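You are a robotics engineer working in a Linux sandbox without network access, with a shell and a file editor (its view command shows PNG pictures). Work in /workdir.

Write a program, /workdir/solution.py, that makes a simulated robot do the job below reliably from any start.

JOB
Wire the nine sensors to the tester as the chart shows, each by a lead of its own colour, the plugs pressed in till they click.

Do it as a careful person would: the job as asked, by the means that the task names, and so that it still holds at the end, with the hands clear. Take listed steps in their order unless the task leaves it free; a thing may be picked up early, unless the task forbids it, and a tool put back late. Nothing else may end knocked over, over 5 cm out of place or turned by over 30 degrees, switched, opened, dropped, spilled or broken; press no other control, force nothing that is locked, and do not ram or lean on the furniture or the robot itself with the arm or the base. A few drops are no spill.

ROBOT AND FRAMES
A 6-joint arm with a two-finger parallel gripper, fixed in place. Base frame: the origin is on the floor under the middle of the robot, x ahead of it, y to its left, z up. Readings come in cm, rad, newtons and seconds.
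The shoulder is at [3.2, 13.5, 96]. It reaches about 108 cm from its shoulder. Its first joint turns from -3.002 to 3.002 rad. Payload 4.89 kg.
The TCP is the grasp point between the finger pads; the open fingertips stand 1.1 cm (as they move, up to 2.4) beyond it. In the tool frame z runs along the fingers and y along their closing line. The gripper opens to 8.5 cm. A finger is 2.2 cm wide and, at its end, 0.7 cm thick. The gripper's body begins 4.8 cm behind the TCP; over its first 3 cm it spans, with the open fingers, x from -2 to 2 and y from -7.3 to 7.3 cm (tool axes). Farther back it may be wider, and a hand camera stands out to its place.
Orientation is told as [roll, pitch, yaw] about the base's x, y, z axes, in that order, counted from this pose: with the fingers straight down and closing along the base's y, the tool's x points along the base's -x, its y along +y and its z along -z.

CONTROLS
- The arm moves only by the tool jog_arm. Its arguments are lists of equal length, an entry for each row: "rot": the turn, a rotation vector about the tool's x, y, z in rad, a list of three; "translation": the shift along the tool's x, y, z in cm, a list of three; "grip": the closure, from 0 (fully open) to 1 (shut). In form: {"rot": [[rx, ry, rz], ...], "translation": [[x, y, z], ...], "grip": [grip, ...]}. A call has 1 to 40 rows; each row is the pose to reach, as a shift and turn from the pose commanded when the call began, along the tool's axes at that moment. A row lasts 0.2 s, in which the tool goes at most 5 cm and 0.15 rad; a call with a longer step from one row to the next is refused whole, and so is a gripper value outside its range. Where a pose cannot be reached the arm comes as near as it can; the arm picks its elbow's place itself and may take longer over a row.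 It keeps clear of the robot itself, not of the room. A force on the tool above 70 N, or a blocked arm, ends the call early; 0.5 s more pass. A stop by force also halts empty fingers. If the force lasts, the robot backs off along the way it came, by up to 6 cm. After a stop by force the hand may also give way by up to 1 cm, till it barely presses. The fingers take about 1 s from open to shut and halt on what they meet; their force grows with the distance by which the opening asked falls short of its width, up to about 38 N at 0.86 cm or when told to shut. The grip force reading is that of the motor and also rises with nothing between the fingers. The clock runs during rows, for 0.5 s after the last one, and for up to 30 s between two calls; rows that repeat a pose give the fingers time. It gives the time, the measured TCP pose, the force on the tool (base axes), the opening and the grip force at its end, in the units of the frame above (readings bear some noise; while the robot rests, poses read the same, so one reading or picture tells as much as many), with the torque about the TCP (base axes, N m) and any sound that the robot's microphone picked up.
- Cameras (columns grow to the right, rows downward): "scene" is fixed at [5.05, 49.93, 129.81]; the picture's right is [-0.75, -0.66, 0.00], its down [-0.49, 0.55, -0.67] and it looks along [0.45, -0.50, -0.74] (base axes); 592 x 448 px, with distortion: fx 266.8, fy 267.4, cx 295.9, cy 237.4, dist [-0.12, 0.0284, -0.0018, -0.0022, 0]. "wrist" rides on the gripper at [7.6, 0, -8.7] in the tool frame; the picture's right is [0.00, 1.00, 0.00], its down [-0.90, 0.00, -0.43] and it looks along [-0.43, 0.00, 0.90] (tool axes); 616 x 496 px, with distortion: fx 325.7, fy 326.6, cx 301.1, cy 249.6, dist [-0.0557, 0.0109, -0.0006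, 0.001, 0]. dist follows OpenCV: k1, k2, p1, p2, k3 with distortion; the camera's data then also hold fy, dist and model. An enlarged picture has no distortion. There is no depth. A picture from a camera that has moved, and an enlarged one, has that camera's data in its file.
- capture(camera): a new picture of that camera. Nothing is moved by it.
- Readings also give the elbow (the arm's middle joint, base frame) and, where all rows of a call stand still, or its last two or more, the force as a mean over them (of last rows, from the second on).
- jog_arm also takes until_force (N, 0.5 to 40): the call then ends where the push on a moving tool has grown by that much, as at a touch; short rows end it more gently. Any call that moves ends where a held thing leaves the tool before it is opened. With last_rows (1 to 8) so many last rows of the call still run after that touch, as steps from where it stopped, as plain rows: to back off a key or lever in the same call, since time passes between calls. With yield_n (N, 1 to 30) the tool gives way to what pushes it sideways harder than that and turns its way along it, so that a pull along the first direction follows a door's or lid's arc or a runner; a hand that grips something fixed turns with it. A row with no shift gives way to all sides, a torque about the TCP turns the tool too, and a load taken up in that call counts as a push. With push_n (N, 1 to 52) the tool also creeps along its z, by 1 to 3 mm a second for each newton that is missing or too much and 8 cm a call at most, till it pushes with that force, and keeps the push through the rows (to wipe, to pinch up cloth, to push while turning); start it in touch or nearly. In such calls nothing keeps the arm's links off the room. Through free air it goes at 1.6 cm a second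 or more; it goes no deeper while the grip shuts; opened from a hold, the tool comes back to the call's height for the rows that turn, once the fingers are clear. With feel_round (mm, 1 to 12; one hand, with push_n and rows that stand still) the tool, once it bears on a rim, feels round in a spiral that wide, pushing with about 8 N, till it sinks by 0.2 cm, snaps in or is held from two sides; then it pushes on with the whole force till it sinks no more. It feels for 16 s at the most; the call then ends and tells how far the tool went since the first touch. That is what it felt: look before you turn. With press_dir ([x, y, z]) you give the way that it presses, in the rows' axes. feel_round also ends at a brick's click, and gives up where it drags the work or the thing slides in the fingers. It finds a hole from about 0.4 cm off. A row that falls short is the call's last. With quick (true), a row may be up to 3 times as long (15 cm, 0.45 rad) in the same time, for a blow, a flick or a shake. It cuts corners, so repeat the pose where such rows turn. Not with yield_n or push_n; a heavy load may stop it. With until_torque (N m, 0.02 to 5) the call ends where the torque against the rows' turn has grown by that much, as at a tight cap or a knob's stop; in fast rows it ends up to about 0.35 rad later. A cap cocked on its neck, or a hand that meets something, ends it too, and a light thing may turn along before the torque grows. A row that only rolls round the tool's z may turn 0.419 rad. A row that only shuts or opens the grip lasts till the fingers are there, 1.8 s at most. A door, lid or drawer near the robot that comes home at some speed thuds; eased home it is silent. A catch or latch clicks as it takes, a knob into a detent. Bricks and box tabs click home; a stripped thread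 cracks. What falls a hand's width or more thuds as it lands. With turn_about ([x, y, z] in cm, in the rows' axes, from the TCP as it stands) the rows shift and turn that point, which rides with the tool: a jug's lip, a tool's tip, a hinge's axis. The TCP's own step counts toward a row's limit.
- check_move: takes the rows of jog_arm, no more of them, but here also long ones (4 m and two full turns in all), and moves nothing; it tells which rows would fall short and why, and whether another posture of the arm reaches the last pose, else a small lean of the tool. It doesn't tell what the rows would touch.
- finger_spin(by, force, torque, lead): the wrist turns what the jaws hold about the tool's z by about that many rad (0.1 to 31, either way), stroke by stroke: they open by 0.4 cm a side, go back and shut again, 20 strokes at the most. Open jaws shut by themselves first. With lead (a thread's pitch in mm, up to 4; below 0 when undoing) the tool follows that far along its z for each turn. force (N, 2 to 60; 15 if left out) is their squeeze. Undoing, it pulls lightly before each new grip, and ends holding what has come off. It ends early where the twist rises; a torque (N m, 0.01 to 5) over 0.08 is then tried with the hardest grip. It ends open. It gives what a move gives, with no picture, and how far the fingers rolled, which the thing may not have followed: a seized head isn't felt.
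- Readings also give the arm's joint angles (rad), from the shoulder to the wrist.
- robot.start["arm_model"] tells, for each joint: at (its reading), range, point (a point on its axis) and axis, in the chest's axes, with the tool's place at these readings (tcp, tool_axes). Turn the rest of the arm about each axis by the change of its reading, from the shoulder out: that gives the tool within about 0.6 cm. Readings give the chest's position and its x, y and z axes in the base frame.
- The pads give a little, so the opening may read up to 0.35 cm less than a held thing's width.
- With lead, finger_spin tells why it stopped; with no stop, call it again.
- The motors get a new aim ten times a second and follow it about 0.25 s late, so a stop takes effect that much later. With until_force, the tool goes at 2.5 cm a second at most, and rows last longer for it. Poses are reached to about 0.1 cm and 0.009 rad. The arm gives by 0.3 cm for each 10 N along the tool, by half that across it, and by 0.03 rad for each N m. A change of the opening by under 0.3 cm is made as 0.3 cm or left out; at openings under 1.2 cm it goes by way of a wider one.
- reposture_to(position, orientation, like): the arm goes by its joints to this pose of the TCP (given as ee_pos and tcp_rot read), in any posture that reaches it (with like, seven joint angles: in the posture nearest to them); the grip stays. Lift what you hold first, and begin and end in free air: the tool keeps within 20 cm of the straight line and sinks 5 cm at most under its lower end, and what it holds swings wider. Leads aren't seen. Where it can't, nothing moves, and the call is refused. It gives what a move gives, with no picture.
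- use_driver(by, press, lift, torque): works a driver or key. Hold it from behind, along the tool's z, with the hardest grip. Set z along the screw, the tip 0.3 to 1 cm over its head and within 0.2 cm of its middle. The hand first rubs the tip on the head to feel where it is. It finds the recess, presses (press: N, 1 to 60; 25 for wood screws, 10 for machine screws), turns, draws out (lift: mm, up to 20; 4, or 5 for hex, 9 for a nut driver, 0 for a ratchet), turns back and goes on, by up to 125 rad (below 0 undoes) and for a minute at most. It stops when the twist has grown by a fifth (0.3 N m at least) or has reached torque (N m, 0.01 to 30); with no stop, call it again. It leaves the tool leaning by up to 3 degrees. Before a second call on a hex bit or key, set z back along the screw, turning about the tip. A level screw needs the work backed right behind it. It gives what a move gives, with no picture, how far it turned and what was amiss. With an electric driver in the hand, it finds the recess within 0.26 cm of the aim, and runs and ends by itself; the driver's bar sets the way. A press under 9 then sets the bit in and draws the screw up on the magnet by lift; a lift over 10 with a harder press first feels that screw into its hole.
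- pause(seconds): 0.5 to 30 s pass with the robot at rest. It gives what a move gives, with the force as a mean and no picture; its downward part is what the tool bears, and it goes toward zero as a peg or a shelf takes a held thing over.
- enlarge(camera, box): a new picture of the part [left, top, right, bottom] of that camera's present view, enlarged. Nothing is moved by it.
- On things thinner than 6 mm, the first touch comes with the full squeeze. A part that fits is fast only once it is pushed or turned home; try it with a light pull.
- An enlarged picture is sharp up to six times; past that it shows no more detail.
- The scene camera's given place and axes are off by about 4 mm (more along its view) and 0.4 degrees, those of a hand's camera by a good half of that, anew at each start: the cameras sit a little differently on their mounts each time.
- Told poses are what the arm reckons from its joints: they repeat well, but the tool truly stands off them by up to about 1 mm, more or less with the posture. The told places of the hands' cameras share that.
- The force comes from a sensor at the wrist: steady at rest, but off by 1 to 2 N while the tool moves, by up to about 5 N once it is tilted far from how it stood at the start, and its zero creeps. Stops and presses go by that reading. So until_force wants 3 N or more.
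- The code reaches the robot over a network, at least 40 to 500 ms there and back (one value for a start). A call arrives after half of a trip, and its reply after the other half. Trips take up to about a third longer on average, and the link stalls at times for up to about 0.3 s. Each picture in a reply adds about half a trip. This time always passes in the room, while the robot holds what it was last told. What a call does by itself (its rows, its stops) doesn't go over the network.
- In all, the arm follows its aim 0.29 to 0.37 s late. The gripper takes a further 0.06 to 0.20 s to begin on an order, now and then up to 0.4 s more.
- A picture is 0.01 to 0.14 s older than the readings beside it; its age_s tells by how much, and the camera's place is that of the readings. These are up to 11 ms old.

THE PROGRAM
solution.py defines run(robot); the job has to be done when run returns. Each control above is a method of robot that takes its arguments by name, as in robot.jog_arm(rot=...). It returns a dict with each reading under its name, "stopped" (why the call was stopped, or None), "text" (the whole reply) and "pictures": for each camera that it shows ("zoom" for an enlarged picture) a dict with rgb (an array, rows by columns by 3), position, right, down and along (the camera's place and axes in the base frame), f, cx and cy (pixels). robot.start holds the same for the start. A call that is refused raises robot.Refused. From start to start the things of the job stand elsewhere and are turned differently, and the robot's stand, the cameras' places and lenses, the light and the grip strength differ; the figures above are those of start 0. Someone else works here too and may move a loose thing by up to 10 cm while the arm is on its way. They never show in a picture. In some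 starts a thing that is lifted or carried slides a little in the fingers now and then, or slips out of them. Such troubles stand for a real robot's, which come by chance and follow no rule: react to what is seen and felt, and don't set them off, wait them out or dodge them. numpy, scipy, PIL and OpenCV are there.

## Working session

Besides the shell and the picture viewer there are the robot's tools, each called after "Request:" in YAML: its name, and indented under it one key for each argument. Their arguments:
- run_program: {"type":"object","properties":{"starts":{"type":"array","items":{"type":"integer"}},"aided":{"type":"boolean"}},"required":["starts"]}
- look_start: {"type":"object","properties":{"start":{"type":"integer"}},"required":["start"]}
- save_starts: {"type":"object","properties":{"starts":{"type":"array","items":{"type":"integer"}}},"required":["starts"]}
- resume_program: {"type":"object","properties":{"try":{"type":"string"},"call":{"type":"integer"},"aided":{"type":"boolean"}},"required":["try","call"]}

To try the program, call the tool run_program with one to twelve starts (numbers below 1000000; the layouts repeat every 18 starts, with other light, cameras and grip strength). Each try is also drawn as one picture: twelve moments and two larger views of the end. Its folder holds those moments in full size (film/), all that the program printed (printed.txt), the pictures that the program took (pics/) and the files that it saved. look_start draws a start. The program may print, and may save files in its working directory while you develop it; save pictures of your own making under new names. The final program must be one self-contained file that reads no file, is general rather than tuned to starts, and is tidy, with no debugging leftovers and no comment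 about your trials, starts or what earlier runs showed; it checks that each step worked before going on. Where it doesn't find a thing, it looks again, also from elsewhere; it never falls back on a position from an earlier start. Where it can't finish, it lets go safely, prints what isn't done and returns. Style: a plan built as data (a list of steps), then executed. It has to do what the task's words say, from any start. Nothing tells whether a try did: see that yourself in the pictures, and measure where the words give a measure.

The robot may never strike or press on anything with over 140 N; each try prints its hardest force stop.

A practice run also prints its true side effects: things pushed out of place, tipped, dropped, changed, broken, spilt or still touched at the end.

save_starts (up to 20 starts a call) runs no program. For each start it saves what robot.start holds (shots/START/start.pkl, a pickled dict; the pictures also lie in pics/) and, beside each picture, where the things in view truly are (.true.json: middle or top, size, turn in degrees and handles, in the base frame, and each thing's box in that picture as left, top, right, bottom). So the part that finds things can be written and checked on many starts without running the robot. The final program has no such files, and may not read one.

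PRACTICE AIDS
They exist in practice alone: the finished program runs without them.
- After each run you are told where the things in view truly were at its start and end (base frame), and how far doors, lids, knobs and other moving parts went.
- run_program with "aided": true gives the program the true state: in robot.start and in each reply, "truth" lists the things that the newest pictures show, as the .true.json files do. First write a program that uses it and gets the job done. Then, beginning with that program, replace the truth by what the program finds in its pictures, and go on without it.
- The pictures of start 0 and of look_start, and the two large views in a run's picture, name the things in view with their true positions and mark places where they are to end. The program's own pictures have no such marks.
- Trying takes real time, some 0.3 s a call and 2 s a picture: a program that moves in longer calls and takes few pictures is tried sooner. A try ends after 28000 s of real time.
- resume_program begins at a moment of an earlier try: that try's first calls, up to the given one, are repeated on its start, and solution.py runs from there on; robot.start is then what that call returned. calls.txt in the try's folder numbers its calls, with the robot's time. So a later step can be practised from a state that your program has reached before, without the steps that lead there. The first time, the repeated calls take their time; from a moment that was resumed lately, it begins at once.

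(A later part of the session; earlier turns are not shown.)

```bash
cd /workdir && sed -n '421,570p' src/i_job.py; cat src/j_run.py src/f_arm.py
```

```text
            if attempt:
                arm.move(*over((3.5, 5), (3.5, 0.3), (-2, 0.3), (0, 0.3)), until_force=6)
                self.go(*over((0, 1.2)), step=1)
            else:
                self.feel(*over((offset, 5), (offset, 1.2), (0, 1.2)))
            view, _ = self.inspect()
            pixel = eye_pixel(view, socket, end[0], self.held.colour)
            if pixel is not None:
                self.eye_offsets.append((view.at_height(pixel, socket[2]) - socket) @ frame)
            mouth = socket + frame @ (np.median(self.eye_offsets[-3:] or [np.zeros(3)], 0) + [*miss, 0])
            arm.move(upright_pose(self.held, mouth + 0.5 * UP, yaw), until_force=10)
            if self.push_home(mouth):
                bench.seated[end] = yaw
                self.withdraw()
                return
            snap(socket)
        raise Trouble("the plug did not click")

    def grip_seated(self, end):
        """Shut the fingers on the plug in a socket. Tells whether it is still there."""
        arm, bench = self.arm, self.bench
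        socket, held = bench.socket(end), plug_in_hand(ROW_COLOURS[end[0]][end[1]], 1.05)
        others = copy.copy(bench)
        others.seated = {other: yaw for other, yaw in bench.seated.items() if other != end}
        pose = upright_pose(held, socket - PIN * UP, choose_yaw(others, held, socket, bench.seated[end])[1])
        behind = backed(pose, 4)
        arm.opening = GRASP_OPENING
        self.travel(bench.within_reach(raised(behind, 12)))
        self.feel(behind, pose)
        if not self.close_on(held.carried(pose)):
            del bench.seated[end]
        return self.held is not None

    def unplug(self, end):
        if not self.grip_seated(end):
            raise Trouble("the plug is no longer in its socket")
        del self.bench.seated[end]
        self.go(raised(self.arm.aim, 3), step=0.3)

    # Steps

    def plug_sensor(self, wire, place, lane=None, yaw=None):
        """Lift the held lead off a place, lay its free plug on a lane and press the held one into the sensor."""
        bench = self.bench
        socket = bench.socket(wire.ends[0])
        if lane is None:
            _, lane, yaw = choose_lane(bench, wire.sensor, wire.lead, wire.lanes)
        wire.lanes.append(lane)
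        wire.misses = 0
        self.hoist(place)
        self.disturbed.append(socket + 20 * lane)
        length = min(28, -17.5 / (lane @ bench.frame.axes[:, 0]))
        self.trail(socket + length * lane, socket + 0.43 * length * lane, 15, yaw)
        self.press(wire.ends[0], yaw := choose_yaw(bench, self.held, socket, yaw)[1])
        say("  yaw", np.degrees(yaw - bench.frame.yaw), "lane", np.degrees(wrap(yaw_of(wire.lane) - bench.frame.yaw)))

    def plug_tester(self, wire, plug):
        """Bring the free plug of the sensor's lead over the sensors and press it into the tester."""
        arm, bench = self.arm, self.bench
        anchor, socket = map(bench.socket, wire.ends)
        if not wire.misses:
            wire.reach = np.clip(np.linalg.norm((plug.centre - anchor)[:2]) + 2, 16, 21)
        wire.misses += 1
        self.pick(plug, 50)
        self.secure(wire, 50)
        _, yaw = choose_yaw(bench, self.held, socket, yaw_of(anchor - socket))
        say("  yaw", np.degrees(yaw - bench.frame.yaw), "cost", _)
        halfway = np.array([*(anchor + arm.aim[0])[:2] / 2, socket[2] + 13])
        self.feel(raised(arm.aim, 2), upright_pose(self.held, halfway, (arm.linkage.angles(arm.aim)[0] + yaw) / 2),
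                  bench.within_reach(upright_pose(self.held, socket + 13 * UP, yaw)))
        self.press(wire.ends[1], yaw)

    def lay_anew(self, wire, plug):
        """Take a lead out of its sensor to lay its free plug, which is None if it was not found, in a better place."""
        bench, end = self.bench, wire.ends[0]
        laid_badly = plug and not wire.misses and bench.frame.local(plug.centre)[0] > -8
        lane = correct_lane(bench, end, wire.lane, plug) if laid_badly else ()
        self.unplug(end)
        say("UNPLUGGED")
        self.plug_sensor(wire, plug.centre if plug else self.under_cable(), *lane)

    def advance(self, wire):
        """Bring a wire one step on, from whatever state its lead is in."""
        bench = self.bench
        sensor, socket = wire.ends
        if sensor in bench.seated:
            plug = self.find_free_plug(wire)
            anchor, lane, side = bench.socket(sensor), wire.lane, np.sign(wire.lane @ bench.frame.axes[:, 1])
            plug and say("  MATE along", (plug.centre - anchor) @ lane, "front", (plug.centre - anchor) @ np.cross(UP, lane) * side, "turn", side * np.degrees(wrap(yaw_of(plug.way) - yaw_of(lane))), "dip", np.degrees(np.arcsin(-plug.way[2])), "roll", np.degrees(np.arcsin(plug.axes[2, 1])))
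            if plug and wire.misses < 3 and choose_grasp(bench, plug):
                self.plug_tester(wire, plug)
            else:
                self.lay_anew(wire, plug)
            return
        if socket in bench.seated:
            self.unplug(socket)
        else:
            wire.lead = self.find_lead(wire)
            say("WIRE", wire, "curl", wire.lead.curl, wire.lead.coiled)
            self.disturbed.append(wire.lead.plug.centre)
            bench.marks.append((wire.lead.plug.centre, 3))
            bench.take(replace(wire.lead, mate=None))
            self.pick(wire.lead.plug, 60)
            bench.take(wire.lead)
            self.secure(wire, 60)
        self.plug_sensor(wire, self.under_cable())

    def connect(self, wire):
        """Wire one sensor to its socket."""
        self.bench.marks.clear()
        for attempt in itertools.count():
            if all(end in self.bench.seated for end in wire.ends):
                return
            if attempt == ATTEMPTS:
                raise Trouble("it did not work in several attempts")
            try:
                self.advance(wire)
            except Trouble as trouble:
                say("TROUBLE", trouble)
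                snap(self.arm.pose[0])
                try:
                    if self.held:
                        self.set_down(wire)
                except Trouble as further:
                    say("TROUBLE", further)
                self.let_go()

    def check(self):
        """Look whether every plug still stands in its socket; feel for those that are hidden, and press them again."""
        bench = self.bench
        doubtful = list(bench.seated)
        for swivel, pitch, left in itertools.product((0, 0.5, -0.5), (-0.7, -0.4), (9, -9)):
            if doubtful:
                view = self.view_of(bench.place(5, left, 9), 30, bench.frame.yaw + swivel, pitch)
                doubtful = [end for end in doubtful
                            if not stands(view, seated_plug(ROW_COLOURS[end[0]][end[1]], bench.socket(end)))]
                say("DOUBT", len(doubtful))
        for end in doubtful:
            say("RESEAT", end)
            try:
                if self.grip_seated(end):
                    self.go(raised(self.arm.aim, -1.2), self.arm.aim, step=0.25)
            finally:
                self.withdraw()

    def park(self):
        self.let_go()
        self.travel((self.bench.place(-18, 0, 32), tool_axes(self.bench.frame.yaw)))


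def run(robot):
    job = Job(robot)
    try:
        job.survey()
    except Trouble as trouble:
        print(f"Nothing is wired: {trouble}.")
        return

    wires = [Wire(sensor, job.bench.chart.wiring[sensor]) for sensor in choose_order(job.bench)]
    wiring = [(f"Wiring {wire}", job.connect, wire) for wire in wires]
    # The second round only makes good what failed or what the check found loose.
    plan = [*wiring, ("Checking the plugs", job.check)] * 2 + [("Parking", job.park)]
    for name, action, *arguments in plan:
        try:
            action(*arguments)
        except Trouble as trouble:
            print(f"{name}: {trouble}.")

    undone = [str(wire) for wire in wires if not all(end in job.bench.seated for end in wire.ends)]
    print(f"Not wired: {', '.join(undone)}." if undone else "All nine sensors are wired.")
# ---------------------------------------------------------------- the arm

class Linkage:
    """Where the arm's wrist and elbow are for a pose of the tool, in the posture that it starts in."""

    def __init__(self, reading):
        model = reading["arm_model"]
        point = np.array(model["point"]) + reading["chest position"]
        side = np.array(model["axis"][1])
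        self.base = point[0]
        self.wrist_offset = (point[5] - point[0]) @ side
        self.upper_arm = np.linalg.norm(np.cross(point[3] - point[1], side))
        self.forearm = np.linalg.norm(np.cross(point[4] - point[3], side))
        self.wrist_link = abs((point[6] - point[5]) @ model["axis"][5])
        self.tool_link = abs((np.add(model["tcp"], reading["chest position"]) - point[5]) @ model["axis"][6])
        self.spin_limit = model["range"][6][1]

    def bearing(self, wrist):
        """The way the arm points when its wrist is at a place."""
        radius = np.linalg.norm((wrist - self.base)[:2])
        return yaw_of(wrist - self.base) - np.arcsin(min(self.wrist_offset / radius, 1.0))

    def solve(self, pose):
        """Points along the wrist and forearm, or None if the pose is out of reach."""
        position, axes = pose
        wrist = position - self.tool_link * axes[:, 2]
        side = np.cross(UP, heading(self.bearing(wrist)))
        if np.linalg.norm((wrist - self.base)[:2]) < self.wrist_offset + 14 or abs(side @ axes[:, 2]) > 0.95:
            return None
        back = unit(np.cross(side, axes[:, 2]))
        bend = wrist + self.wrist_link * back
        end = bend - self.wrist_offset * side
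        span = np.linalg.norm(end - self.base)
        spin = -np.arctan2(back @ axes[:, 1], back @ axes[:, 0])
        shortest = 22 if end[2] > self.base[2] else 31
        if not shortest < span < self.upper_arm + self.forearm - 1.0 or abs(spin) > self.spin_limit - 0.12:
            return None
        along = (end - self.base) / span
        share = (span ** 2 + self.upper_arm ** 2 - self.forearm ** 2) / (2 * span)
        elbow = self.base + share * along + np.sqrt(self.upper_arm ** 2 - share ** 2) * np.cross(along, side)
        if side @ axes[:, 2] < -0.8 and back @ unit(end - elbow) > -0.85:     # the hand folds against the forearm
            return None
        return np.array([wrist, (wrist + bend) / 2, bend, (bend + end) / 2, end, (3 * end + elbow) / 4])

    def reaches(self, pose):
        return self.solve(pose) is not None

    def angles(self, pose):
        """Yaw, pitch and roll, with the yaw counted on from the arm's bearing so that it never wraps."""
        roll, pitch, yaw = Rotation.from_matrix(pose[1] @ TOOL_DOWN).as_euler("xyz")
        middle = self.bearing(pose[0] - self.tool_link * pose[1][:, 2])
        return np.array([middle + wrap(yaw - middle), pitch, roll])

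    def rows(self, poses, step=4.5, swing=0.13, eased=False):
        """Poses from just after the first through the others, at most step and swing apart.

        Eased rows change their speed slowly, so that a hanging lead does not swing."""
        states = [np.concatenate([pose[0], self.angles(pose)]) for pose in poses]
        rows = states[:1]
        for start, goal in zip(states, states[1:]):
            count = max(np.linalg.norm((goal - start)[:3]) / step, np.linalg.norm((goal - start)[3:]) / swing, 1)
            rows += list(np.linspace(start, goal, int(np.ceil(count)) + 1)[1:])
        for span in (4, 5) if eased else ():
            padded = np.pad(rows, ((span - 1, span - 1), (0, 0)), "edge")
            rows = np.lib.stride_tricks.sliding_window_view(padded, span, axis=0).mean(-1)
        return [(row[:3], tool_axes(*row[3:])) for row in rows[1:]]


class Arm:
    """The robot's controls, in base-frame poses."""

    def __init__(self, robot):
        self.robot = robot
        self.linkage = Linkage(robot.start)
        self.mount = np.zeros(6)
        self.balance = white_balance(robot.start["pictures"]["wrist"]["rgb"])
        self.clicked = False
        self.note(robot.start)
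        self.aim = self.pose
        self.opening = min(self.width, FULL_OPENING)

    def note(self, reading):
        self.reading = reading
        roll, pitch, yaw = reading["tcp_rot"]
        self.pose = np.array(reading["ee_pos"], float), tool_axes(yaw, pitch, roll)
        self.force = np.array(reading["ft_force"], float)
        self.width = reading["width"]
        self.clicked |= any(sound in str(reading.get("heard")) for sound in ("snap", "click"))

    def jog(self, poses, **options):
        """One call with a row for each pose. Tells whether it got to the last one."""
        position, axes = self.aim
        grip = float(np.clip(1 - self.opening / FULL_OPENING, 0, 1))
        try:
            self.note(self.robot.jog_arm(rot=[turn_between(axes, r).tolist() for _, r in poses],
                                         translation=[((p - position) @ axes).tolist() for p, _ in poses],
                                         grip=[grip] * len(poses), **options))
        except self.robot.Refused as refusal:
            raise Trouble(f"a move was refused ({refusal})") from refusal
        lag, twist = self.pose[0] - poses[-1][0], turn_between(poses[-1][1], self.pose[1])
        arrived = not self.reading["stopped"] and "out of reach" not in self.reading["text"]
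        if not arrived or np.linalg.norm(lag) > 1.0 + 0.05 * np.linalg.norm(self.force):
            self.aim = self.pose
        elif np.linalg.norm(poses[-1][0] - position) > 3:
            self.aim = (poses[-1][0] + np.clip(lag / 3, -0.3, 0.3),
                        poses[-1][1] @ turn(np.clip(twist / 3, -0.008, 0.008)))
        else:
            self.aim = poses[-1]
        return arrived

    def move(self, *goals, step=4.5, swing=0.13, eased=False, **options):
        """Go through the poses on straight lines. Tells whether it got to the last one."""
        poses = self.linkage.rows((self.aim, *goals), step, swing, eased)
        while poses:
            # Tilting shifts the force reading, so a call that stops on force may not tilt far.
            tilted = [axes[2] @ self.aim[1][2] < 0.8 and "until_force" in options for _, axes in poses[:40]]
            count = (tilted + [True]).index(True)
            if not self.jog(poses[:count], **options):
                return False
            del poses[:count]
        return True

    def set_opening(self, opening):
        self.opening = opening
        self.jog([self.aim])

    def look(self):
        return View(self.robot.capture(camera="wrist")["pictures"]["wrist"], self.mount, self.balance)

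    def look_closely(self, point, size=240):
        """An enlarged wrist picture about a point."""
        start = self.robot.start
        roll, pitch, yaw = start["tcp_rot"]
        in_tool = (point - self.pose[0]) @ self.pose[1]
        middle = View(start["pictures"]["wrist"]).pixel(start["ee_pos"] + tool_axes(yaw, pitch, roll) @ in_tool)
        half = np.array([0.5, 0.4]) * size
        middle = np.clip(middle, half, np.array(start["pictures"]["wrist"]["rgb"].shape[1::-1]) - half - 1)
        box = [int(edge) for edge in (*(middle - half), *(middle + half))]
        return View(self.robot.enlarge(camera="wrist", box=box)["pictures"]["zoom"], self.mount, self.balance)
```

```bash
cd /workdir && cat src/e_plugs.py src/g_cell.py
```

```text
# ---------------------------------------------------------------- plugs

CABLE_TINT = {"red": -0.02, "yellow": 0.25, "blue": 0.1}     # a thin cable blurs into the green
FINGER_ROW = 0.03      # the fingers hide the wrist picture below this slope from its axis


@dataclass
class Plug:
    """A plug's body: z points to the pin, y along the line on which fingers close on it."""
    colour: str
    centre: np.ndarray
    axes: np.ndarray

    @property
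    def way(self):
        return self.axes[:, 2]

    @property
    def tip(self):
        return self.centre + (HALF_BODY[2] + PIN) * self.way

    @property
    def tail(self):
        return self.centre - (HALF_BODY[2] + BOOT) * self.way

    @property
    def lean(self):
        """In the tool's frame: 0 if it lies across the fingers, a right angle if it points along them."""
        return float(np.arctan2(self.way[2], self.way[0]))

    @property
    def fit_to_press(self):
        """In the tool's frame: whether the hand would stay off a socket while the plug goes home in it."""
        return 0.65 < self.lean < 1.6 and -0.6 < (PAD_CORNER - self.centre) @ self.way < HALF_BODY[2] - 0.05

    def rolled(self, angle):
        return Plug(self.colour, self.centre, self.axes @ turn(angle * UP))

    def carried(self, pose):
        """The plug, given in the tool's frame, in the base frame."""
        return Plug(self.colour, pose[0] + pose[1] @ self.centre, pose[1] @ self.axes)

    def seen_from(self, pose):
        """The plug, given in the base frame, in the tool's frame."""
        return Plug(self.colour, (self.centre - pose[0]) @ pose[1], pose[1].T @ self.axes)


def level_plug(colour, centre, way):
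    """A plug with its y level."""
    side = unit(np.cross(way, UP + [1e-6, 0, 0]))
    return Plug(colour, np.asarray(centre, float), np.stack([np.cross(side, way), side, way], 1))


def plug_in_hand(colour, lean, centre=(-0.5, 0.0, 2.3)):
    """A plug between the fingers, in the tool's frame."""
    return Plug(colour, np.multiply(centre, [1, 0, 1]), turn([0, np.pi / 2 - lean, 0]))


def seated_plug(colour, mouth):
    return level_plug(colour, mouth + HALF_BODY[2] * UP, -UP)


def above_fingers(view, points, margin=25):
    c = (points - view.position) @ view.axes
    return view.shows(points, margin) & (c[..., 1] < FINGER_ROW * c[..., 2])


def directions(dips):
    return np.array([np.cos(dip) * heading(yaw) - np.sin(dip) * UP for dip in dips
                     for yaw in np.linspace(-np.pi, np.pi, max(4, int(48 * np.cos(dip))), endpoint=False)])


def thick_places(views, colour, heights):
    """Points at these heights where every view shows something of the colour as thick as a plug."""
    places = None
    for view in views:
        depth = cv2.distanceTransform((view.tint(colour) > 0.2).astype(np.uint8), cv2.DIST_L2, 5)
        if places is None:
            pixels = np.argwhere(depth > 2.5)[:, ::-1]
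            places = np.vstack([view.at_height(pixels, height) for height in heights])
        away = (places - view.position) @ view.axes[:, 2]
        places = places[view.sample(depth, places) * away / view.focal[0] > 0.5]
    grain = np.array([0.2, 0.2, 0.01])
    return np.unique(np.round(places / grain), axis=0) * grain


def likeness(view, colour, places, ways):
    """How much a view looks like a plug at each place, pointing each way: a body, a black boot, a bare pin."""
    light, green = view.rgb.max(2), view.tint("green") > 0.25
    dark = np.clip(1.4 - 2.2 * light / (np.median(light[green]) if green.any() else 150), 0, 1)
    member = np.clip(view.tint(colour) / 0.2 - 0.5, 0, 1)
    sides = unit(np.cross(ways, (places - view.position)[:, None]))

    def probe(image, along, across):
        return view.sample(image, np.array([places[:, None] + a * ways + b * sides for a in along for b in across]))

    body = probe(member, (-1.2, -0.6, 0, 0.6, 1.2), (-0.5, 0.5)).mean(0)
    boot = probe(dark * (1 - member), (-1.8, -2.0, -2.2), (0,))
    cord = probe(member, (-2.8,), (-0.1, 0.1)).max(0)
    pin = probe(np.maximum(member, dark), (1.9, 2.3, 2.8), (-0.4, 0, 0.4)).mean(0)
    flanks = probe(np.maximum(member, dark), (-2.1,), (-0.75, 0.75)).mean(0)
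    beside = probe(member, (-0.8, 0.8), (-1.1, 1.1)).mean(0)
    score = 2 * body + (boot.max(0) + boot.mean(0)) / 2 + 0.4 * cord - 0.6 * pin - 0.4 * flanks - 0.4 * beside
    return score * (body > 0.75) * (boot.max(0) > 0.3)


def spot_plugs(views, colour, places, ways):
    """The plugs at any of the places."""
    if not len(places):
        return []
    score = np.vstack([np.mean([likeness(view, colour, some, ways) for view in views], 0)
                       for some in np.array_split(places, 1 + len(places) * len(ways) // 50000)])
    found = []
    while score.max() > 2.0:
        at, way = np.unravel_index(score.argmax(), score.shape)
        found.append(level_plug(colour, places[at], ways[way]))
        score[np.all(np.abs((places - places[at]) @ found[-1].axes) < [2.0, 1.2, 2.2], 1)] = 0
    return found


def plug_parts():
    """Points on the plug's convex parts, from the cable to the pin."""
    def rings(*profile):
        return np.vstack([radius * directions([0])[::2] + z * UP for radius, z in profile])

    ball = directions(np.radians(np.arange(-84, 90, 12)))[1::2]
    end = HALF_BODY[2]
    return {"cable": rings((0.2, -end - BOOT - 0.6), (0.2, -end - BOOT)),
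            "boot": rings((0.283, -end - BOOT), (0.387, -end)),
            "body": np.copysign([0.47, 0.47, end - BODY_ROUNDING], ball) + BODY_ROUNDING * ball,
            "pin": rings((0.25, end), (0.25, end + PIN - 0.25), (0.13, end + PIN))}


PLUG_PARTS = plug_parts()


def outline(view, plug, names):
    """Points, in the plug's frame, on the visible outline of these parts, and its normals in the picture."""
    eye = (view.position - plug.centre) @ plug.way
    points, normals, nearer = [], [], []
    for name, part in sorted(PLUG_PARTS.items(), key=lambda item: max(eye - item[1][:, 2].max(), item[1][:, 2].min() - eye)):
        pixels = view.pixel(plug.centre + part @ plug.axes.T).astype(np.float32)
        hull = cv2.convexHull(pixels, returnPoints=False).ravel()
        if name in names:
            loop = np.append(hull, hull[0])
            sides = np.diff(pixels[loop], axis=0)
            lengths = np.append(0, np.cumsum(np.linalg.norm(sides, axis=1)))
            marks = np.arange(1.0, lengths[-1], 2.0)
            rim = np.stack([np.interp(marks, lengths, column[loop]) for column in (*part.T, *pixels.T)], 1)
            free = np.array([all(cv2.pointPolygonTest(cover, tuple(pixel), True) < -2.0 for cover in nearer)
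                             for pixel in rim[:, 3:]], bool)
            points.append(rim[free, :3])
            normals.append(unit(sides[np.searchsorted(lengths, marks[free]) - 1])[:, ::-1] * [1, -1])
        nearer.append(pixels[hull])
    return np.vstack(points), np.vstack(normals)


def outline_edges(view, plug, reach, gripped=False):
    """Outline points, their normals, and the pixels of the picture's edges within reach of them.

    A wide search finds where the body's colour ends; a narrow one the steepest change."""
    wide = reach > 0.15
    points, normals = outline(view, plug, ("body",) if wide else ("cable", "boot", "body"))
    usable = points[:, 2] > -HALF_BODY[2] - BOOT - 0.01
    if gripped:
        usable &= np.abs(points[:, 2]) > HALF_BODY[2] - BODY_ROUNDING
    points, normals = points[usable], normals[usable]
    steps = np.linspace(-1, 1, 41) * max(reach * view.scale(plug.centre), 2.0)
    base = view.pixel(plug.centre + points @ plug.axes.T)
    profile = sample(view.smooth, base[:, None] + normals[:, None] * steps[:, None])
    if wide:
        middle = (profile[:, :6].mean(1) + profile[:, -6:].mean(1)) / 2
        member = tint(profile, plug.colour) > np.clip(tint(middle, plug.colour), 0.05, 0.3)[:, None]
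        edge = np.argmax(np.cumsum(2.0 * member - 1, 1), 1)
        good = member.any(1)
    else:
        change = np.linalg.norm(np.diff(ndimage.gaussian_filter1d(profile, 0.6 / (steps[1] - steps[0]), 1), axis=1), axis=2)
        edge = change.argmax(1)
        good = change.max(1) > 2.5 * (steps[1] - steps[0])
    good &= (edge > 0) & (edge < len(steps) - 2)
    pixels = base + normals * (steps[edge] + (steps[1] - steps[0]) / 2)[:, None]
    return points[good], normals[good], pixels[good], len(points)


def fit_plug(views, plug, slack, reaches=(0.7, 0.4, 0.2, 0.15, 0.1), gripped=False):
    """Fit a plug to its outline in the views; also gives the share of the outline that matches.

    slack is how far the plug may be off along and about its own axes."""
    def moved(x):
        return Plug(plug.colour, plug.centre + plug.axes @ x[:3], plug.axes @ turn(x[3:]))

    def misses(x):
        body = moved(x)
        return np.concatenate([np.sum((pixels - view.pixel(body.centre + points @ body.axes.T)) * normals, 1) / view.scale(plug.centre)
                               for view, (points, normals, pixels, _) in zip(views, edges)])

    x, stiffness = np.zeros(6), np.diag(np.asarray(slack, float) ** -2)
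    for reach in reaches:
        edges = [outline_edges(view, moved(x), reach, gripped) for view in views]
        for _ in range(4):
            gaps = misses(x)
            slopes = np.stack([(misses(x + 1e-4 * e) - gaps) / 1e-4 for e in np.eye(6)], 1)
            weighted = slopes.T / (1 + (gaps / (reach / 4)) ** 2) / (reach / 2) ** 2
            x = x - np.linalg.solve(weighted @ slopes + stiffness, weighted @ gaps + stiffness @ x)
    return moved(x), np.sum(np.abs(misses(x)) < 0.6 * reaches[-1]) / max(sum(e[3] for e in edges), 1)


FLAT_SLACK = (0.02, 2.0, 2.0, 1.0, 0.01, 0.01)
LOOSE_SLACK = (2.0, 2.0, 2.0, 1.0, 1.0, 0.5)


def lying_plugs(view, in_sight):
    """The plugs that lie flat on the bench. in_sight tells which places count."""
    found = []
    green = (view.tint("green") > 0.25).astype(np.float32)
    for colour in COLOURS:
        places = thick_places([view], colour, [BENCH_Z + HALF_BODY[0]])
        on_bench = view.sample(green, places[:, None] + 2.5 * directions([0])).mean(1) > 0.2
        for plug in spot_plugs([view], colour, places[on_bench & in_sight(view, places)], directions([0])):
            plug, match = fit_plug([view], plug, FLAT_SLACK)
            found += [plug] * bool(match > 0.5)
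    return found


def plugs_in_space(views, colour, heights, dips, allowed):
    """The plugs of a colour that all the views show, however they lie. allowed tells which places count."""
    places = thick_places(views, colour, heights)
    fits = []
    for plug in spot_plugs(views, colour, places[allowed(places)], directions(dips)):
        rolled = (fit_plug(views, plug.rolled(roll), LOOSE_SLACK) for roll in (0, 0.5, -0.5))
        fits.append(max(rolled, key=lambda fit: fit[1]))
    say("  fits", [(plug.centre, round(match, 2)) for plug, match in fits])
    return [plug for plug, match in fits if match > 0.6 and allowed(plug.centre)]


def plug_up_close(view, plug):
    """A loose plug as a close view shows it, or None. The hand may have pressed it flat by its cable."""
    way = heading(yaw_of(plug.way))
    flat = level_plug(plug.colour, [*plug.centre[:2], BENCH_Z + HALF_BODY[0]], way)
    best, best_match = fit_plug([view], flat, FLAT_SLACK)
    say("  flat", best_match)
    for start in (plug, best.rolled(0.5), best.rolled(-0.5)):
        if best_match < 0.85:
            seen, match = fit_plug([view], start, LOOSE_SLACK)
            if match - 0.1 > best_match and min(seen.tip[2], seen.centre[2] - 0.4) > BENCH_Z - 0.1:
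                best, best_match = seen, match - 0.1
    say("  close", best_match)
    return best if best_match > 0.62 else None


def gripped_plug(view, pose, guess, roll):
    """Where the plug sits between the fingers, in the tool's frame, or None if the view does not tell.

    Cables in front of the plug can mimic its edges, so only a much better match overrules the guess."""
    known = plug_in_hand(guess.colour, guess.lean, guess.centre)
    _, kept = fit_plug([view], known.rolled(roll).carried(pose), (0.01, 0.1, 0.01, 0.02, 0.003, 0.01),
                       (0.1, 0.06, 0.04), gripped=True)
    best, best_match = guess if kept > 0.72 else None, np.clip(0.6 + 0.4 * kept, 0.85, 0.93)
    leans = sorted(np.arange(-0.1, 1.6, 0.2), key=lambda lean: abs(lean - guess.lean))
    starts = [known] + [plug_in_hand(guess.colour, lean) for lean in leans]
    for shift, start in itertools.product((0, -0.8, 0.8, -1.5, 1.5), starts):
        plug = Plug(guess.colour, start.centre + shift * start.way, start.axes).rolled(roll).carried(pose)
        plug, _ = fit_plug([view], plug, (0.01, 0.1, 1.0, 0.01, 0.01, 0.01), (0.5, 0.25), gripped=True)
        plug, match = fit_plug([view], plug, (9, 9, 9, 0.02, 9, 0.01), (0.15, 0.1, 0.06, 0.04), gripped=True)
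        if match > best_match:
            best, best_match = plug.seen_from(pose), match
        if max(match, kept) > 0.95:
            break
    say("  held", best and (best.centre, round(np.degrees(best.lean), 1).item()), best_match, kept)
    return best


def joined(view, plug, other):
    """Whether a cable runs from one plug to the other, as far as the view can tell."""
    cable = np.uint8(view.tint(plug.colour) > CABLE_TINT[plug.colour])
    cable[int(view.centre[1] + 3 * FINGER_ROW * view.focal[1]):] = 1
    patches = cv2.connectedComponents(cv2.dilate(cable, disc(0.5 * view.scale(plug.centre))))[1]
    ends = ndimage.map_coordinates(patches, view.pixel([plug.tail, other.tail]).T[::-1], order=0)
    return ends[0] == ends[1] != 0


def stands(view, plug):
    """Whether a view shows an upright plug there."""
    body = plug.centre + list(itertools.product((-0.4, 0.4), (-0.4, 0.4), (0.3, 0.7, 1.1)))
    fits = (fit_plug([view], plug.rolled(roll), (0.1, 0.1, 0.5, 0.01, 0.01, 1.0), (0.15, 0.15, 0.1))
            for roll in (0, 0.5, -0.5))
    return (np.mean(view.sample(view.tint(plug.colour), body) > 0.2) > 0.75
            and any(match > 0.58 and seen.centre[2] < plug.centre[2] + 0.2 for seen, match in fits))


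# ---------------------------------------------------------------- what is where

CELL = 0.15            # the bench map's grain
ROW_BOX = {"sensor": np.array([[-2.5, -21.0, -7.0], [2.5, 21.0, -4.0]]),
           "tester": np.array([[-3.3, -20.0, -7.0], [3.3, 20.0, 0.0]])}
SENSOR_SECTION = np.array([[-1.3, -7.0], [1.3, 0.0]])
ARCHES_BOX = np.array([[-1.0, -20.0, 0.0], [12.0, 20.0, 14.0]])     # where the cables of wired leads may stand
LINK_RADII = np.array([5.8, 4.5, 5.8, 4.5, 5.8, 4.5])


def hand_spheres(opening):
    """The hand as spheres (x, y, z, radius) in the tool frame: its finger ends, and the rest."""
    ends, rest = [], []
    for side in (-1, 1):
        ends += [(x, side * (opening / 2 + 0.35), z, 0.35) for x in (-0.8, 0, 0.8) for z in (2.1, 1.3, 0.5)]
        ends += [(0, side * (opening / 2 + 0.7), z, 0.7) for z in (1.2, 0.3, -0.6)]
        rest += [(0, side * y, z, r) for y, z, r in ((opening / 2 + 1.6, -2.4, 1.5), (opening / 4 + 3.6, -4.6, 1.4),
                                                     (5.4, -7.0, 1.3), (1.8, -5.5, 2.0), (2.2, -8.0, 2.0))]
        rest += [(x, side * 0.9, z, 0.6) for x, z in ((-4.95, -8.45), (-4.95, -11.5), (8.4, -8.6), (7.0, -9.3))]
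        rest += [(x, side * 1.5, -10.2, 1.0) for x in (-2.5, 2.5)]
    rest += [(0, 0, -6.8, 2.0), (8.2, 0, -10, 1.6), (5.3, 0, -11.3, 1.0)]
    rest += [(0, 0, z, 3.9) for z in (-12.5, -15, -17.5, -20)]
    return np.array(ends), np.array(rest)


def box_distance(points, box):
    out = np.maximum(box[0] - points, points - box[1])
    return np.linalg.norm(np.maximum(out, 0), axis=-1) + np.minimum(out.max(-1), 0)


@dataclass
class Lead:
    """A loose lead, seen from one plug, with as much of its cable as could be followed."""
    plug: Plug
    mate: Plug | None
    cable: np.ndarray

    @property
    def curl(self):
        """From -1 to 1: whether the other end lies right or left of the way that the cable sets out."""
        end = self.mate.tail if self.mate else self.cable[-1]
        return float(np.clip((end - self.plug.tail) @ np.cross(self.plug.way, UP) / 2, -1, 1))

    @property
    def coiled(self):
        return np.linalg.norm(self.cable - self.plug.tail, axis=1).max() < min(10.0, 0.3 * len(self.cable) - 2)

    @property
    def plugs(self):
        return [self.plug] + [self.mate] * (self.mate is not None)


class Bench:
    """The rack, the chart, the plugs that are in, and a map of the loose leads."""

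    def __init__(self, linkage, rows, chart):
        self.linkage, self.rows, self.chart = linkage, rows, chart
        self.frame = rows["sensor"]
        self.seated = {}      # for each socket with a plug, the yaw of the hand that pressed it in
        self.loose = []
        self.marks = []       # (place, cost): where something did not work, or a plug was laid ready
        self.corner = np.array([-36.0, -66.0])
        back, left = np.meshgrid(np.arange(-36, 34, CELL), np.arange(-66, 66, CELL), indexing="ij")
        self.ground = self.place(back, left, 0.3)
        self.paint = np.zeros(back.shape, np.uint8)
        self.top = np.zeros(back.shape, np.uint8)

    def place(self, back, left, height):
        """The point that far behind and left of the middle sensor, and that high above the bench."""
        local = np.broadcast_arrays(back, left, height + BENCH_Z - self.frame.middle[2])
        return self.frame.middle + np.stack(local, -1) @ self.frame.axes.T

    def socket(self, end):
        """The mouth of a socket, named by its row and its index."""
        return self.rows[end[0]].socket(end[1])

    def cells(self, points):
        index = np.round((self.frame.local(points)[..., :2] - self.corner) / CELL).astype(int)
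        return tuple(np.moveaxis(np.clip(index, 0, np.array(self.top.shape) - 1), -1, 0))

    def distance(self, points):
        """From each point to the nearest thing that stands on the bench."""
        sheet = (points - self.chart.origin) @ self.chart.axes
        gaps = [box_distance(row.local(points), ROW_BOX[kind]) for kind, row in self.rows.items()]
        back, left, height = np.moveaxis(self.frame.local(points), -1, 0)
        radius = np.hypot(back, left - PITCH * np.clip(np.round(left / PITCH), -4, 4))
        gaps += [box_distance(np.stack([radius, height], -1), SENSOR_SECTION), box_distance(sheet, CHART_BOX)]
        mouths = np.reshape([self.socket(end) for end in self.seated], (-1, 3))
        plugs = box_distance(points[..., None, :] - mouths, np.outer([0, 4.2], UP)) - 0.8
        return np.min(gaps + [plugs.min(-1, initial=99)], 0)

    def clearance(self, pose, opening, fingers=True, arches=False):
        """The least gap between the robot and the bench or what stands on it; negative if out of reach."""
        links = self.linkage.solve(pose)
        if links is None:
            return -99.0
        ends, rest = hand_spheres(opening)
        spheres = np.vstack([ends, rest]) if fingers else rest
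        points = np.vstack([pose[0] + spheres[:, :3] @ pose[1].T, links])
        gaps = np.minimum(self.distance(points), points[:, 2] - BENCH_Z)
        if arches and self.seated:
            gaps = np.minimum(gaps, box_distance(self.frame.local(points), ARCHES_BOX))
        return float(np.min(gaps - np.concatenate([spheres[:, 3], LINK_RADII])))

    def in_sight(self, view, points):
        """Which points on the bench a view shows steeply, and not behind the fingers, rack or chart."""
        slope = (view.position - points) / (view.position - points)[..., 2:]
        seen = above_fingers(view, points) & (np.linalg.norm(slope, axis=-1) < 1.45)
        for height in (0, 3, 6, 9, 12) if self.seated else (0, 3, 6):
            back, left, _ = np.moveaxis(self.frame.local(points + height * slope), -1, 0)
            seen &= (back < -1.6) | (np.abs(left) > 18)
        sheet, eye = (points - self.chart.origin) @ self.chart.axes, (view.position - self.chart.origin) @ self.chart.axes
        across = eye[0] + (sheet[..., 0] - eye[0]) * eye[2] / np.maximum(eye[2] - sheet[..., 2], 1e-3)
        return seen & ((sheet[..., 2] > 0) | (np.abs(across) > CHART_BOX[1, 0]))

    def update(self, view):
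        """Replace what is known of the part of the bench that a view shows."""
        seen = self.in_sight(view, self.ground)
        pixels = view.pixel(self.ground[seen])
        green = np.zeros_like(self.top)
        green[seen] = sample(view.tint("green"), pixels) > 0.3
        known = cv2.findNonZero(self.top | cv2.morphologyEx(green, cv2.MORPH_OPEN, disc(5)))
        if known is not None:
            cv2.fillConvexPoly(self.top, cv2.convexHull(known), 1)
        red, yellow, blue = (sample(view.tint(colour), pixels) for colour in COLOURS)
        # A thin red cable blurs into the green and then looks brownish.
        self.paint[seen] = np.select([red > np.maximum(yellow - 0.4, -0.12), yellow > 0.25, blue > 0.1], [1, 2, 3])
        fresh = lying_plugs(view, self.in_sight)
        self.loose = fresh + [old for old in self.loose
                              if not self.in_sight(view, np.array([old.tip, old.tail])).all()
                              and all(np.linalg.norm(old.centre - new.centre) > 1.2 for new in fresh)]

    def trace(self, plug):
        """Follow a loose plug's cable on the map."""
        paint = cv2.GaussianBlur(np.float32(self.paint == COLOURS.index(plug.colour) + 1), (0, 0), 1.2)
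        kin = [other for other in self.loose if other.colour == plug.colour and other is not plug]
        bends = np.linspace(-0.7, 0.7, 15)
        points, yaw = [plug.tail], yaw_of(-plug.way)
        while len(points) < 2.2 * CABLE:
            for other in kin if len(points) > 1.5 * CABLE else ():
                if np.linalg.norm(other.tail - points[-1]) < 1.2:
                    return Lead(plug, other, np.array(points))
            ahead = points[-1] + np.array([np.outer([0.4, 0.8, 1.2], heading(yaw + bend)) for bend in bends])
            score = paint[self.cells(ahead)].mean(1) * (1 - 0.6 * bends ** 2)
            if score.max() < 0.08:
                break
            yaw += bends[score.argmax()]
            points.append(points[-1] + 0.5 * heading(yaw))
        beside = [other for other in kin if np.linalg.norm(other.tail - plug.tail) < 5 and other.way @ plug.way > 0.95]
        return Lead(plug, next(iter(beside), None), np.array(points))

    def without(self, lead):
        """The map's paint with a lead taken away."""
        paint = self.paint.copy()
        for points, width in [(lead.cable, 1.3)] + [([plug.tail, plug.tip], 3.0) for plug in lead.plugs]:
            line = np.int32(self.cells(np.array(points))[::-1]).T
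            cv2.polylines(paint, [line.copy()], False, 0, int(width / CELL))
        return paint

    def take(self, lead):
        self.paint = self.without(lead)
        self.loose = [plug for plug in self.loose if all(plug is not end for end in lead.plugs)]

    def mapped(self, plug):
        """Whether the map already has something of a plug's colour where it lies."""
        return self.paint[self.cells(plug.centre)] == COLOURS.index(plug.colour) + 1

    def bias(self, place):
        """A cost that steers a new attempt by what happened at a place before."""
        return sum(cost for mark, cost in self.marks if np.linalg.norm((mark - place)[:2]) < 3)

    def within_reach(self, pose):
        """The pose, drawn toward the bench's front as far as the arm needs, or else set more upright."""
        yaw, pitch, roll = self.linkage.angles(pose)
        poses = ((pose[0] - step * self.frame.axes[:, 0], axes)
                 for axes in (pose[1], tool_axes(yaw, 0.8 * pitch, 0.8 * roll)) for step in np.arange(0, 45, 1.5))
        return next((p for p in poses if self.linkage.reaches(p)), pose)

    def room(self, paint):
        """For each cell, the distance to the nearest lead or edge."""
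        return cv2.distanceTransform(np.uint8((self.top > 0) & (paint == 0)), cv2.DIST_L2, 5) * CELL

    def route(self, start, goal, opening):
        """Poses that lead from start to goal well clear of everything."""
        def free(way, arches):
            poses = self.linkage.rows([start, start, *way], 3, 0.2)
            poses = [pose for pose in poses[:-1][:4] if self.linkage.reaches(pose)] + poses[min(4, len(poses) - 1):]
            wanted = min(2.5, *(self.clearance(poses[k], opening, arches=arches) for k in (0, -1)))
            return all(self.clearance(pose, opening, arches=arches) > max(wanted, -20) - 0.15 for pose in poses)

        ways = [[goal]]
        for upright, inward, rise in itertools.product((False, True), (1.0, 0.85), (0, 5, 10, 16, 24)):
            level = max(start[0][2], goal[0][2]) + rise
            ways.append([(np.array([*(inward * pose[0][:2]), level]),
                          tool_axes(self.linkage.angles(pose)[0]) if upright else pose[1])
                         for pose in (start, goal)] + [goal])
        for arches, way in itertools.product((True, False), ways):
            if free(way, False) and (not arches or free(way, True)):
                return way
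        raise Trouble("no free way for the arm")
```

```bash
cd /workdir && cat dev/env.py dev/log.py dev/build.sh tmp/ed.py; cat dev/mock.py; cat dev/brief.py dev/odd.py; cat tmp/tw.py
```

```text
import pickle,time,glob,json,sys,os
exec(''.join(open(f).read() for f in sorted(glob.glob('/workdir/src/*.py'))))
np.set_printoptions(precision=2,suppress=True,linewidth=200)
sys.path.insert(0,'/workdir/dev')
from mont import mont
def pic(f):
    p=json.load(open(f[:-4]+'.json')); p['rgb']=cv2.imread(f)[...,::-1].copy(); return p
def log(d):
    out=[]; f=open(d+'/log.pkl','rb')
    while True:
        try: out.append(pickle.load(f))
        except Exception: return out
def wrists(d,mount=np.zeros(6)):
    P=[pic(f) for f in sorted(glob.glob(d+'/pics/*_wrist.png'))]
    b=white_balance(P[0]['rgb']); return [View(p,mount,b) for p in P[1:]]
def bgr(v): return np.ascontiguousarray(np.clip(v.rgb,0,255).astype(np.uint8)[...,::-1])
def ip(p): return tuple(int(round(x)) for x in p)
def drawplug(im,v,p,col=(255,255,255),k=1):
    C=np.array(list(itertools.product((-1,1),repeat=3)))*HALF_BODY
    q=v.pixel(p.centre+C@p.axes.T)*k+(k-1)/2
    for i in range(8):
        for b in (1,2,4):
            if not i&b: cv2.line(im,ip(q[i]),ip(q[i|b]),col,1,cv2.LINE_AA)
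    cv2.line(im,ip(v.pixel(p.centre)*k),ip(v.pixel(p.tip)*k),(255,0,255),1)
say=print
def offline_bench(k):
    V=wrists(f'/workdir/runs/006_start{k}')
    rows,mount=adjust(V,find_rows(V[0]))
    st=pickle.load(open(f'/workdir/shots/{k}/start.pkl','rb'))
    b=Bench(Linkage(st),rows,read_chart(V[4],rows['tester']))
    for v in V[:1]+V[5:]: b.update(v)
    return b,V
def run_pics(d):
    """call number -> picture file"""
    files=sorted(glob.glob(d+'/pics/*.png'),key=lambda f:int(os.path.basename(f).split('_')[0]))[2:]
    ns=[n for n,name,k,o,t in log(d) if name in('capture','enlarge')]
    return dict(zip(ns,files))
def run_cal(d):
    f=d+'/cal.pkl'
    f='/workdir/tmp/cal_'+os.path.basename(d)+'.pkl'
    if not os.path.exists(f):
        P=[pic(x) for x in list(run_pics(d).values())[:7]]; b=white_balance(pic(d+'/pics/000_wrist.png')['rgb'])
        V=[View(p,np.zeros(6),b) for p in P]
        rows,mount=adjust(V,find_rows(V[0])); pickle.dump(({k:(r.middle,r.yaw) for k,r in rows.items()},mount,b),open(f,'wb'))
    rows,mount,b=pickle.load(open(f,'rb')); return {k:Row(*r) for k,r in rows.items()},mount,b
def pose_of(o):
    r,p,y=o['tcp_rot']; return np.array(o['ee_pos'],float),tool_axes(y,p,r)
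def inhand_set(dirs):
    out=[]
    for d in dirs:
        F=run_pics(d); rows,mount,b=run_cal(d)
        for n,name,k,o,t in log(d):
            if 'ee_pos' in o: pose=pose_of(o); w=o['width']; pitch=o['tcp_rot'][1]
            if name=='enlarge' and k['camera']=='wrist' and 1.2<w<1.6:
                c=pose[0]+pose[1]@[-0.5,0,2.3]
                T=[x for x in o['truth'] if 'plug' in x['name'] and np.linalg.norm(x['centre']-c)<1.5]
                if T: out.append(dict(f=F[n],view=View(pic(F[n]),mount,b),pose=pose,colour=T[0]['name'].split()[0],centre=(T[0]['centre']-pose[0])@pose[1],tilt=T[0]['tilt'],pitch=np.degrees(pitch)))
    return out
def draw_map(b):
    im=np.array([[40,40,40],[0,0,255],[0,255,255],[255,80,0]],np.uint8)[b.paint]; im[(b.top>0)&(b.paint==0)]=(60,110,60)
    for p in b.loose:
        L=b.trace(p); line=np.int32(b.cells(L.cable)[::-1]).T.copy()
        cv2.polylines(im,[line],False,(255,255,255) if L.mate else (255,0,255),1)
        cv2.line(im,ip(b.cells(p.tail)[::-1]),ip(b.cells(p.tip)[::-1]),(0,0,0) if (g:=choose_grasp(b,p)) and g.lean>0.7 else (255,0,255),2)
    return im[::-1,::-1]
def load_bench(d):
    z=pickle.load(open(d+'/bench.pkl','rb'))
    b=Bench(Linkage(log(d)[0][3]),{k:Row(*r) for k,r in z['rows'].items()},Chart(*z['chart']))
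    b.paint,b.top,b.loose=z['paint'],z['top'],[Plug(*p) for p in z['loose']]
    return b
def calls(d,a,b):
    for n,name,k,o,t in log(d):
        if a<=n<=b and 'ee_pos' in o: print(n,len(k.get('rot',[])),k.get('until_force'),o['ee_pos'],np.degrees(o['tcp_rot']).round(),o['ft_force'],o['width'],o.get('heard') or '',(o['stopped'] or '')[:70],*[v for q,v in o.items() if 'out of reach' in q])
def before(d,n,cam=None,back=0):
    F=run_pics(d); K={m:(name,k.get('camera')) for m,name,k,o,t in log(d)}
    return F[[m for m in F if m<=n and (cam is None or K[m]=={'w':('capture','wrist'),'z':('enlarge','wrist'),'s':('enlarge','scene')}[cam])][-1-back]]


import pickle as _pickle, time as _time
np.set_printoptions(precision=2, suppress=True, linewidth=200)
class Logged:
    def __init__(s, robot):
        s.r = robot; s.start = robot.start; s.Refused = robot.Refused; s.n = 0
        s.f = open('log.pkl', 'wb'); s.t0 = _time.time(); s.dump('start', {}, robot.start)
    def dump(s, name, k, o):
        o = dict(o); s.clock = o.get('clock', s.__dict__.get('clock', 0))
        o['pictures'] = {c: {a: (b if a != 'rgb' else None) for a, b in p.items()} for c, p in (o.get('pictures') or {}).items()}
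        _pickle.dump((s.n, name, k, o, _time.time() - s.t0), s.f); s.f.flush()
    def __getattr__(s, name):
        def call(**k):
            if _time.time() - s.t0 > 4200 and name == 'jog_arm': raise RuntimeError('dev time limit')
            o = getattr(s.r, name)(**k); s.n += 1; s.dump(name, k, o); return o
        return call
cd /workdir; cat src/*.py dev/log.py dev/say.py dev/${1:-tail}.py > solution.py; python3 dev/lint.py
import re
def sub(f,a,b,n=1):
    s=open(f).read(); assert s.count(a)>=1,(f,a); assert n==0 or s.count(a)==n,(f,a,s.count(a)); open(f,'w').write(s.replace(a,b))
def block(f,start,end,new):
    s=open(f).read(); i=s.index(start); j=s.index(end,i+1) if end else len(s); open(f,'w').write(s[:i]+new+s[j:])
"""kinematic smoke test: python3 dev/mock.py layout [failure rate] [seed]"""
import os,sys
exec(open('/workdir/dev/env.py').read())
K=int(sys.argv[1]); P=float(sys.argv[2]) if len(sys.argv)>2 else 0; rng=np.random.default_rng(int(sys.argv[3]) if len(sys.argv)>3 else 0)
D=f'/workdir/runs/012_start{K}'
exec(open('/workdir/solution.py').read())
os.makedirs(f'/workdir/tmp/mock{K}',exist_ok=True); os.chdir(f'/workdir/tmp/mock{K}'); open('say.txt','w')
B=load_bench(D); L0=list(B.loose); paint0=B.paint.copy(); PIC=pic(D+'/pics/000_wrist.png')
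class Mock:
    class Refused(Exception): pass
    def __init__(s):
        s.start=log(D)[0][3]; s.start['pictures']={'wrist':PIC,'scene':pic(D+'/pics/000_scene.png')}; s.pose=pose_of(s.start)
    def jog_arm(s,rot,translation,grip,until_force=None,**k):
        p,R=s.pose; assert len(rot)<=40
        poses=[(p+R@t,R@turn(r)) for r,t in zip(rot,translation)]
        for a,b in zip([s.pose]+poses,poses): assert np.linalg.norm(a[0]-b[0])<=5 and np.linalg.norm(turn_between(a[1],b[1]))<=0.15
        c=[B.clearance(q,2.6,fingers=False) for q in poses]
        if min(c)<0.3: q=poses[np.argmin(c)]; say('CLEAR',min(c),B.frame.local(q[0]).round(),np.degrees(B.linkage.angles(q)).round())
        s.pose=poses[-1]
        stop='x' if until_force and rng.random()<P/4 else None
        return dict(ee_pos=s.pose[0],tcp_rot=Rotation.from_matrix(s.pose[1]@TOOL_DOWN).as_euler('xyz'),ft_force=rng.normal(size=3)*8,width=(1.3 if rng.random()>P/8 else 0) if grip[-1]==1 else 8.5*(1-grip[-1]),heard='snap' if (until_force==35 or 0.9<grip[-1]<1) and rng.random()>P else None,stopped=stop,text='',clock=0)
    def capture(s,camera,box=None):
        p,R=s.pose; q=dict(PIC,position=p+R@CAMERA,right=R@[0,1,0],down=R@[-.9,0,-.43],along=R@[-.43,0,.9])
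        return dict(pictures={'wrist':q,'zoom':q})
    enlarge=capture
def survey(s): s.bench=B
Job.survey=survey
Bench.update=lambda s,v: P and (setattr(s,'loose',list(L0)))
if len(sys.argv)>2: choose_order=lambda b:[4,2,7,8,1,6,5,0,3]
plug_up_close=lambda v,p: p if rng.random()>P else None
gripped_plug=lambda v,pose,g,r: g if rng.random()>P else None
def plugs_in_space(views,colour,heights,dips,allowed):
    w=sys._getframe(2).f_locals['wire']
    if not w.lanes or rng.random()<P: return []
    a=B.socket(w.ends[0])
    if len(heights)>9: return [level_plug(colour,a-4*B.frame.axes[:,0],unit([-.3,0,-1]))]
    return [level_plug(colour,[*(a+20.5*w.lane)[:2],74.7],turn(-0.35*np.sign(w.lane@B.frame.axes[:,1])*UP)@w.lane)]
_j,_s=joined,stands
joined=lambda *a:(_j(*a),rng.random()>P)[1]
stands=lambda *a:(_s(*a),rng.random()>P*5)[1]
run(Mock())
os.system(f'python3 /workdir/dev/brief.py /workdir/tmp/mock{K}')
import sys,re
flat=1
for d in sys.argv[1:]:
    out='== '+d
    for l in open(d+'/say.txt'):
        w=l.split()
        if len(w)<4 or not w[0].isdigit():
            if 'Error' in l or 'line' in l: out+='\n!! '+l.strip()
            continue
        t=w[3]; last=w[:3]
        if t=='WIRE': out+=f"\n[{w[0]}] {w[4]} c{float(w[6]):.0f}{'C'*(w[7]=='True')}:"
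        elif t=='flat': flat=float(w[4])
        elif t=='close': close=float(w[4])
        elif t=='pick': out+=f" P{float(w[4]):.0f}"+(f"/c{float(w[5]):.0f}" if float(w[5])>1.5 else '')+(f"/m{flat:.1f},{close:.1f}" if flat<0.75 else '')
        elif t=='MATE':
            v=[float(w[i]) for i in (5,7,9,11,13)]; out+=' M<%d>(%.0f %.0f t%.0f'%(int(w[0]),*v[:3])+(' d%.0f r%.0f'%tuple(v[3:]) if max(map(abs,v[3:]))>12 else '')+')'
        elif t=='held':
            v=re.findall(r'-?\d+\.\d*',l.split('held')[1]); h=(f'{float(v[3]):.0f}' if len(v)>3 else '-')
            m=re.search(r' h(-?\d+)( y\S+)?$',out)
            if not(m and h!='-' and abs(int(m.group(1))-int(h))<3): out+=' h'+h
        elif t=='yaw': out+=' y%.0f'%float(w[4])+('/%.0f'%float(w[6]) if w[5]=='lane' or float(w[6])>1 else '')
        elif t=='push':
            z=float(re.findall(r'\[([-\d\.e ]+)\]',l)[0].split()[2])
            if '] True' in l: out+='*' if w[4]!='0.3' else ' *'
            else: out+=(' ' if w[4]=='0.3' else '>')+('%.1f'%z).replace('0.','.')
        elif t=='HOLE': out+=' H%.0f'%float(w[4])
        elif t=='PULL': out+=' pull%.0f'%float(w[4])
        elif t=='SHOULDER':
            a=[x.split() for x in re.findall(r'\[([-\d\.e ]+)\]',l)]; out+=' S(w%.1f z%.1f F%.0f)'%(float(w[4]),float(a[0][2]),float(a[1][2]))+'*'*('True' in l)
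        elif t=='RETREAT': out+=' R'
        elif t=='TROUBLE': out+=f" !<{w[0]}>{'_'.join(w[-4:])}"
        elif t=='fits' and w[4]=='[]': out+=' m-'
        elif t=='DOUBT': out+=' D'+w[4]
        elif t.isupper(): out+=f' <{w[0]}>'+' '.join(w[3:])
    print(out+f'  end {last}')
"""brief, but only wires that were not routine"""
import sys,re,subprocess
t=subprocess.run(['python3','/workdir/dev/brief.py',*sys.argv[1:]],capture_output=True,text=True).stdout
ok=re.compile(r'^\[\d+\] \S+ c-?\d: P(60|55|50)\S* h\d+ \S{0,4}\* y\S+ M<\d+>\([^)]*\)( P(60|55|50)\S*)+ h\d+ y\S+ \S{0,4}\*')
for l in t.split('\n'):
    m=ok.match(l)
    print(' ok'+l[m.end():] if m else '\n'+re.sub(r'/m0\.\d,0\.[89]','',l),end='')
print()
exec(open('/workdir/dev/env.py').read())
import re
R=[]
for d in sorted(sum((glob.glob(a) for a in sys.argv[1:]),[])):
    F=run_pics(d); lane=None
    for l in open(d+'/say.txt'):
        w=l.split()
        if len(w)<5 or not w[0].isdigit(): continue
        if w[3]=='WIRE': name=w[4]; lane=None; yt=None
        if w[3] in('TROUBLE','REGRIP','UNPLUGGED'): lane=None; yt=None
        if w[3]=='yaw' and w[5]=='lane': lane=float(w[6]); ys=float(w[4]); yt=None
        if w[3]=='MATE':
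            turn_=float(w[9])
            if float(w[5])<10: lane=None
        if w[3]=='yaw' and w[5]=='cost' and lane: yt=float(w[4])
        if w[3]=='held': last=int(w[0]); kept=float(w[-1])
        if w[3]=='push' and lane and yt is not None:
            s=np.sign(lane); al=np.degrees(np.arctan2(4*(int(name[0])-1-'ABCDEFGHJ'.index(name[2])),10.5))
            T=abs(lane)+180-2*s*al+s*yt
            R.append((T,d[5:].replace('start',''),name,F[last],kept,yt,turn_)); yt=None
R.sort()
print(len(R),[(int(r[0]),r[4]) for r in R])
ims=[]
for r in R[-48:]:
    im=cv2.resize(cv2.imread(r[3]),(215,172),interpolation=cv2.INTER_AREA); cv2.putText(im,f'{r[0]:.0f} {r[1]} {r[2]} t{r[6]:.0f}',(2,166),0,0.5,(255,255,255),1); ims.append(im)
while len(ims)%8: ims.append(0*im)
cv2.imwrite('/workdir/tmp/m.png',np.vstack([np.hstack(ims[i:i+8]) for i in range(0,len(ims),8)]))
```

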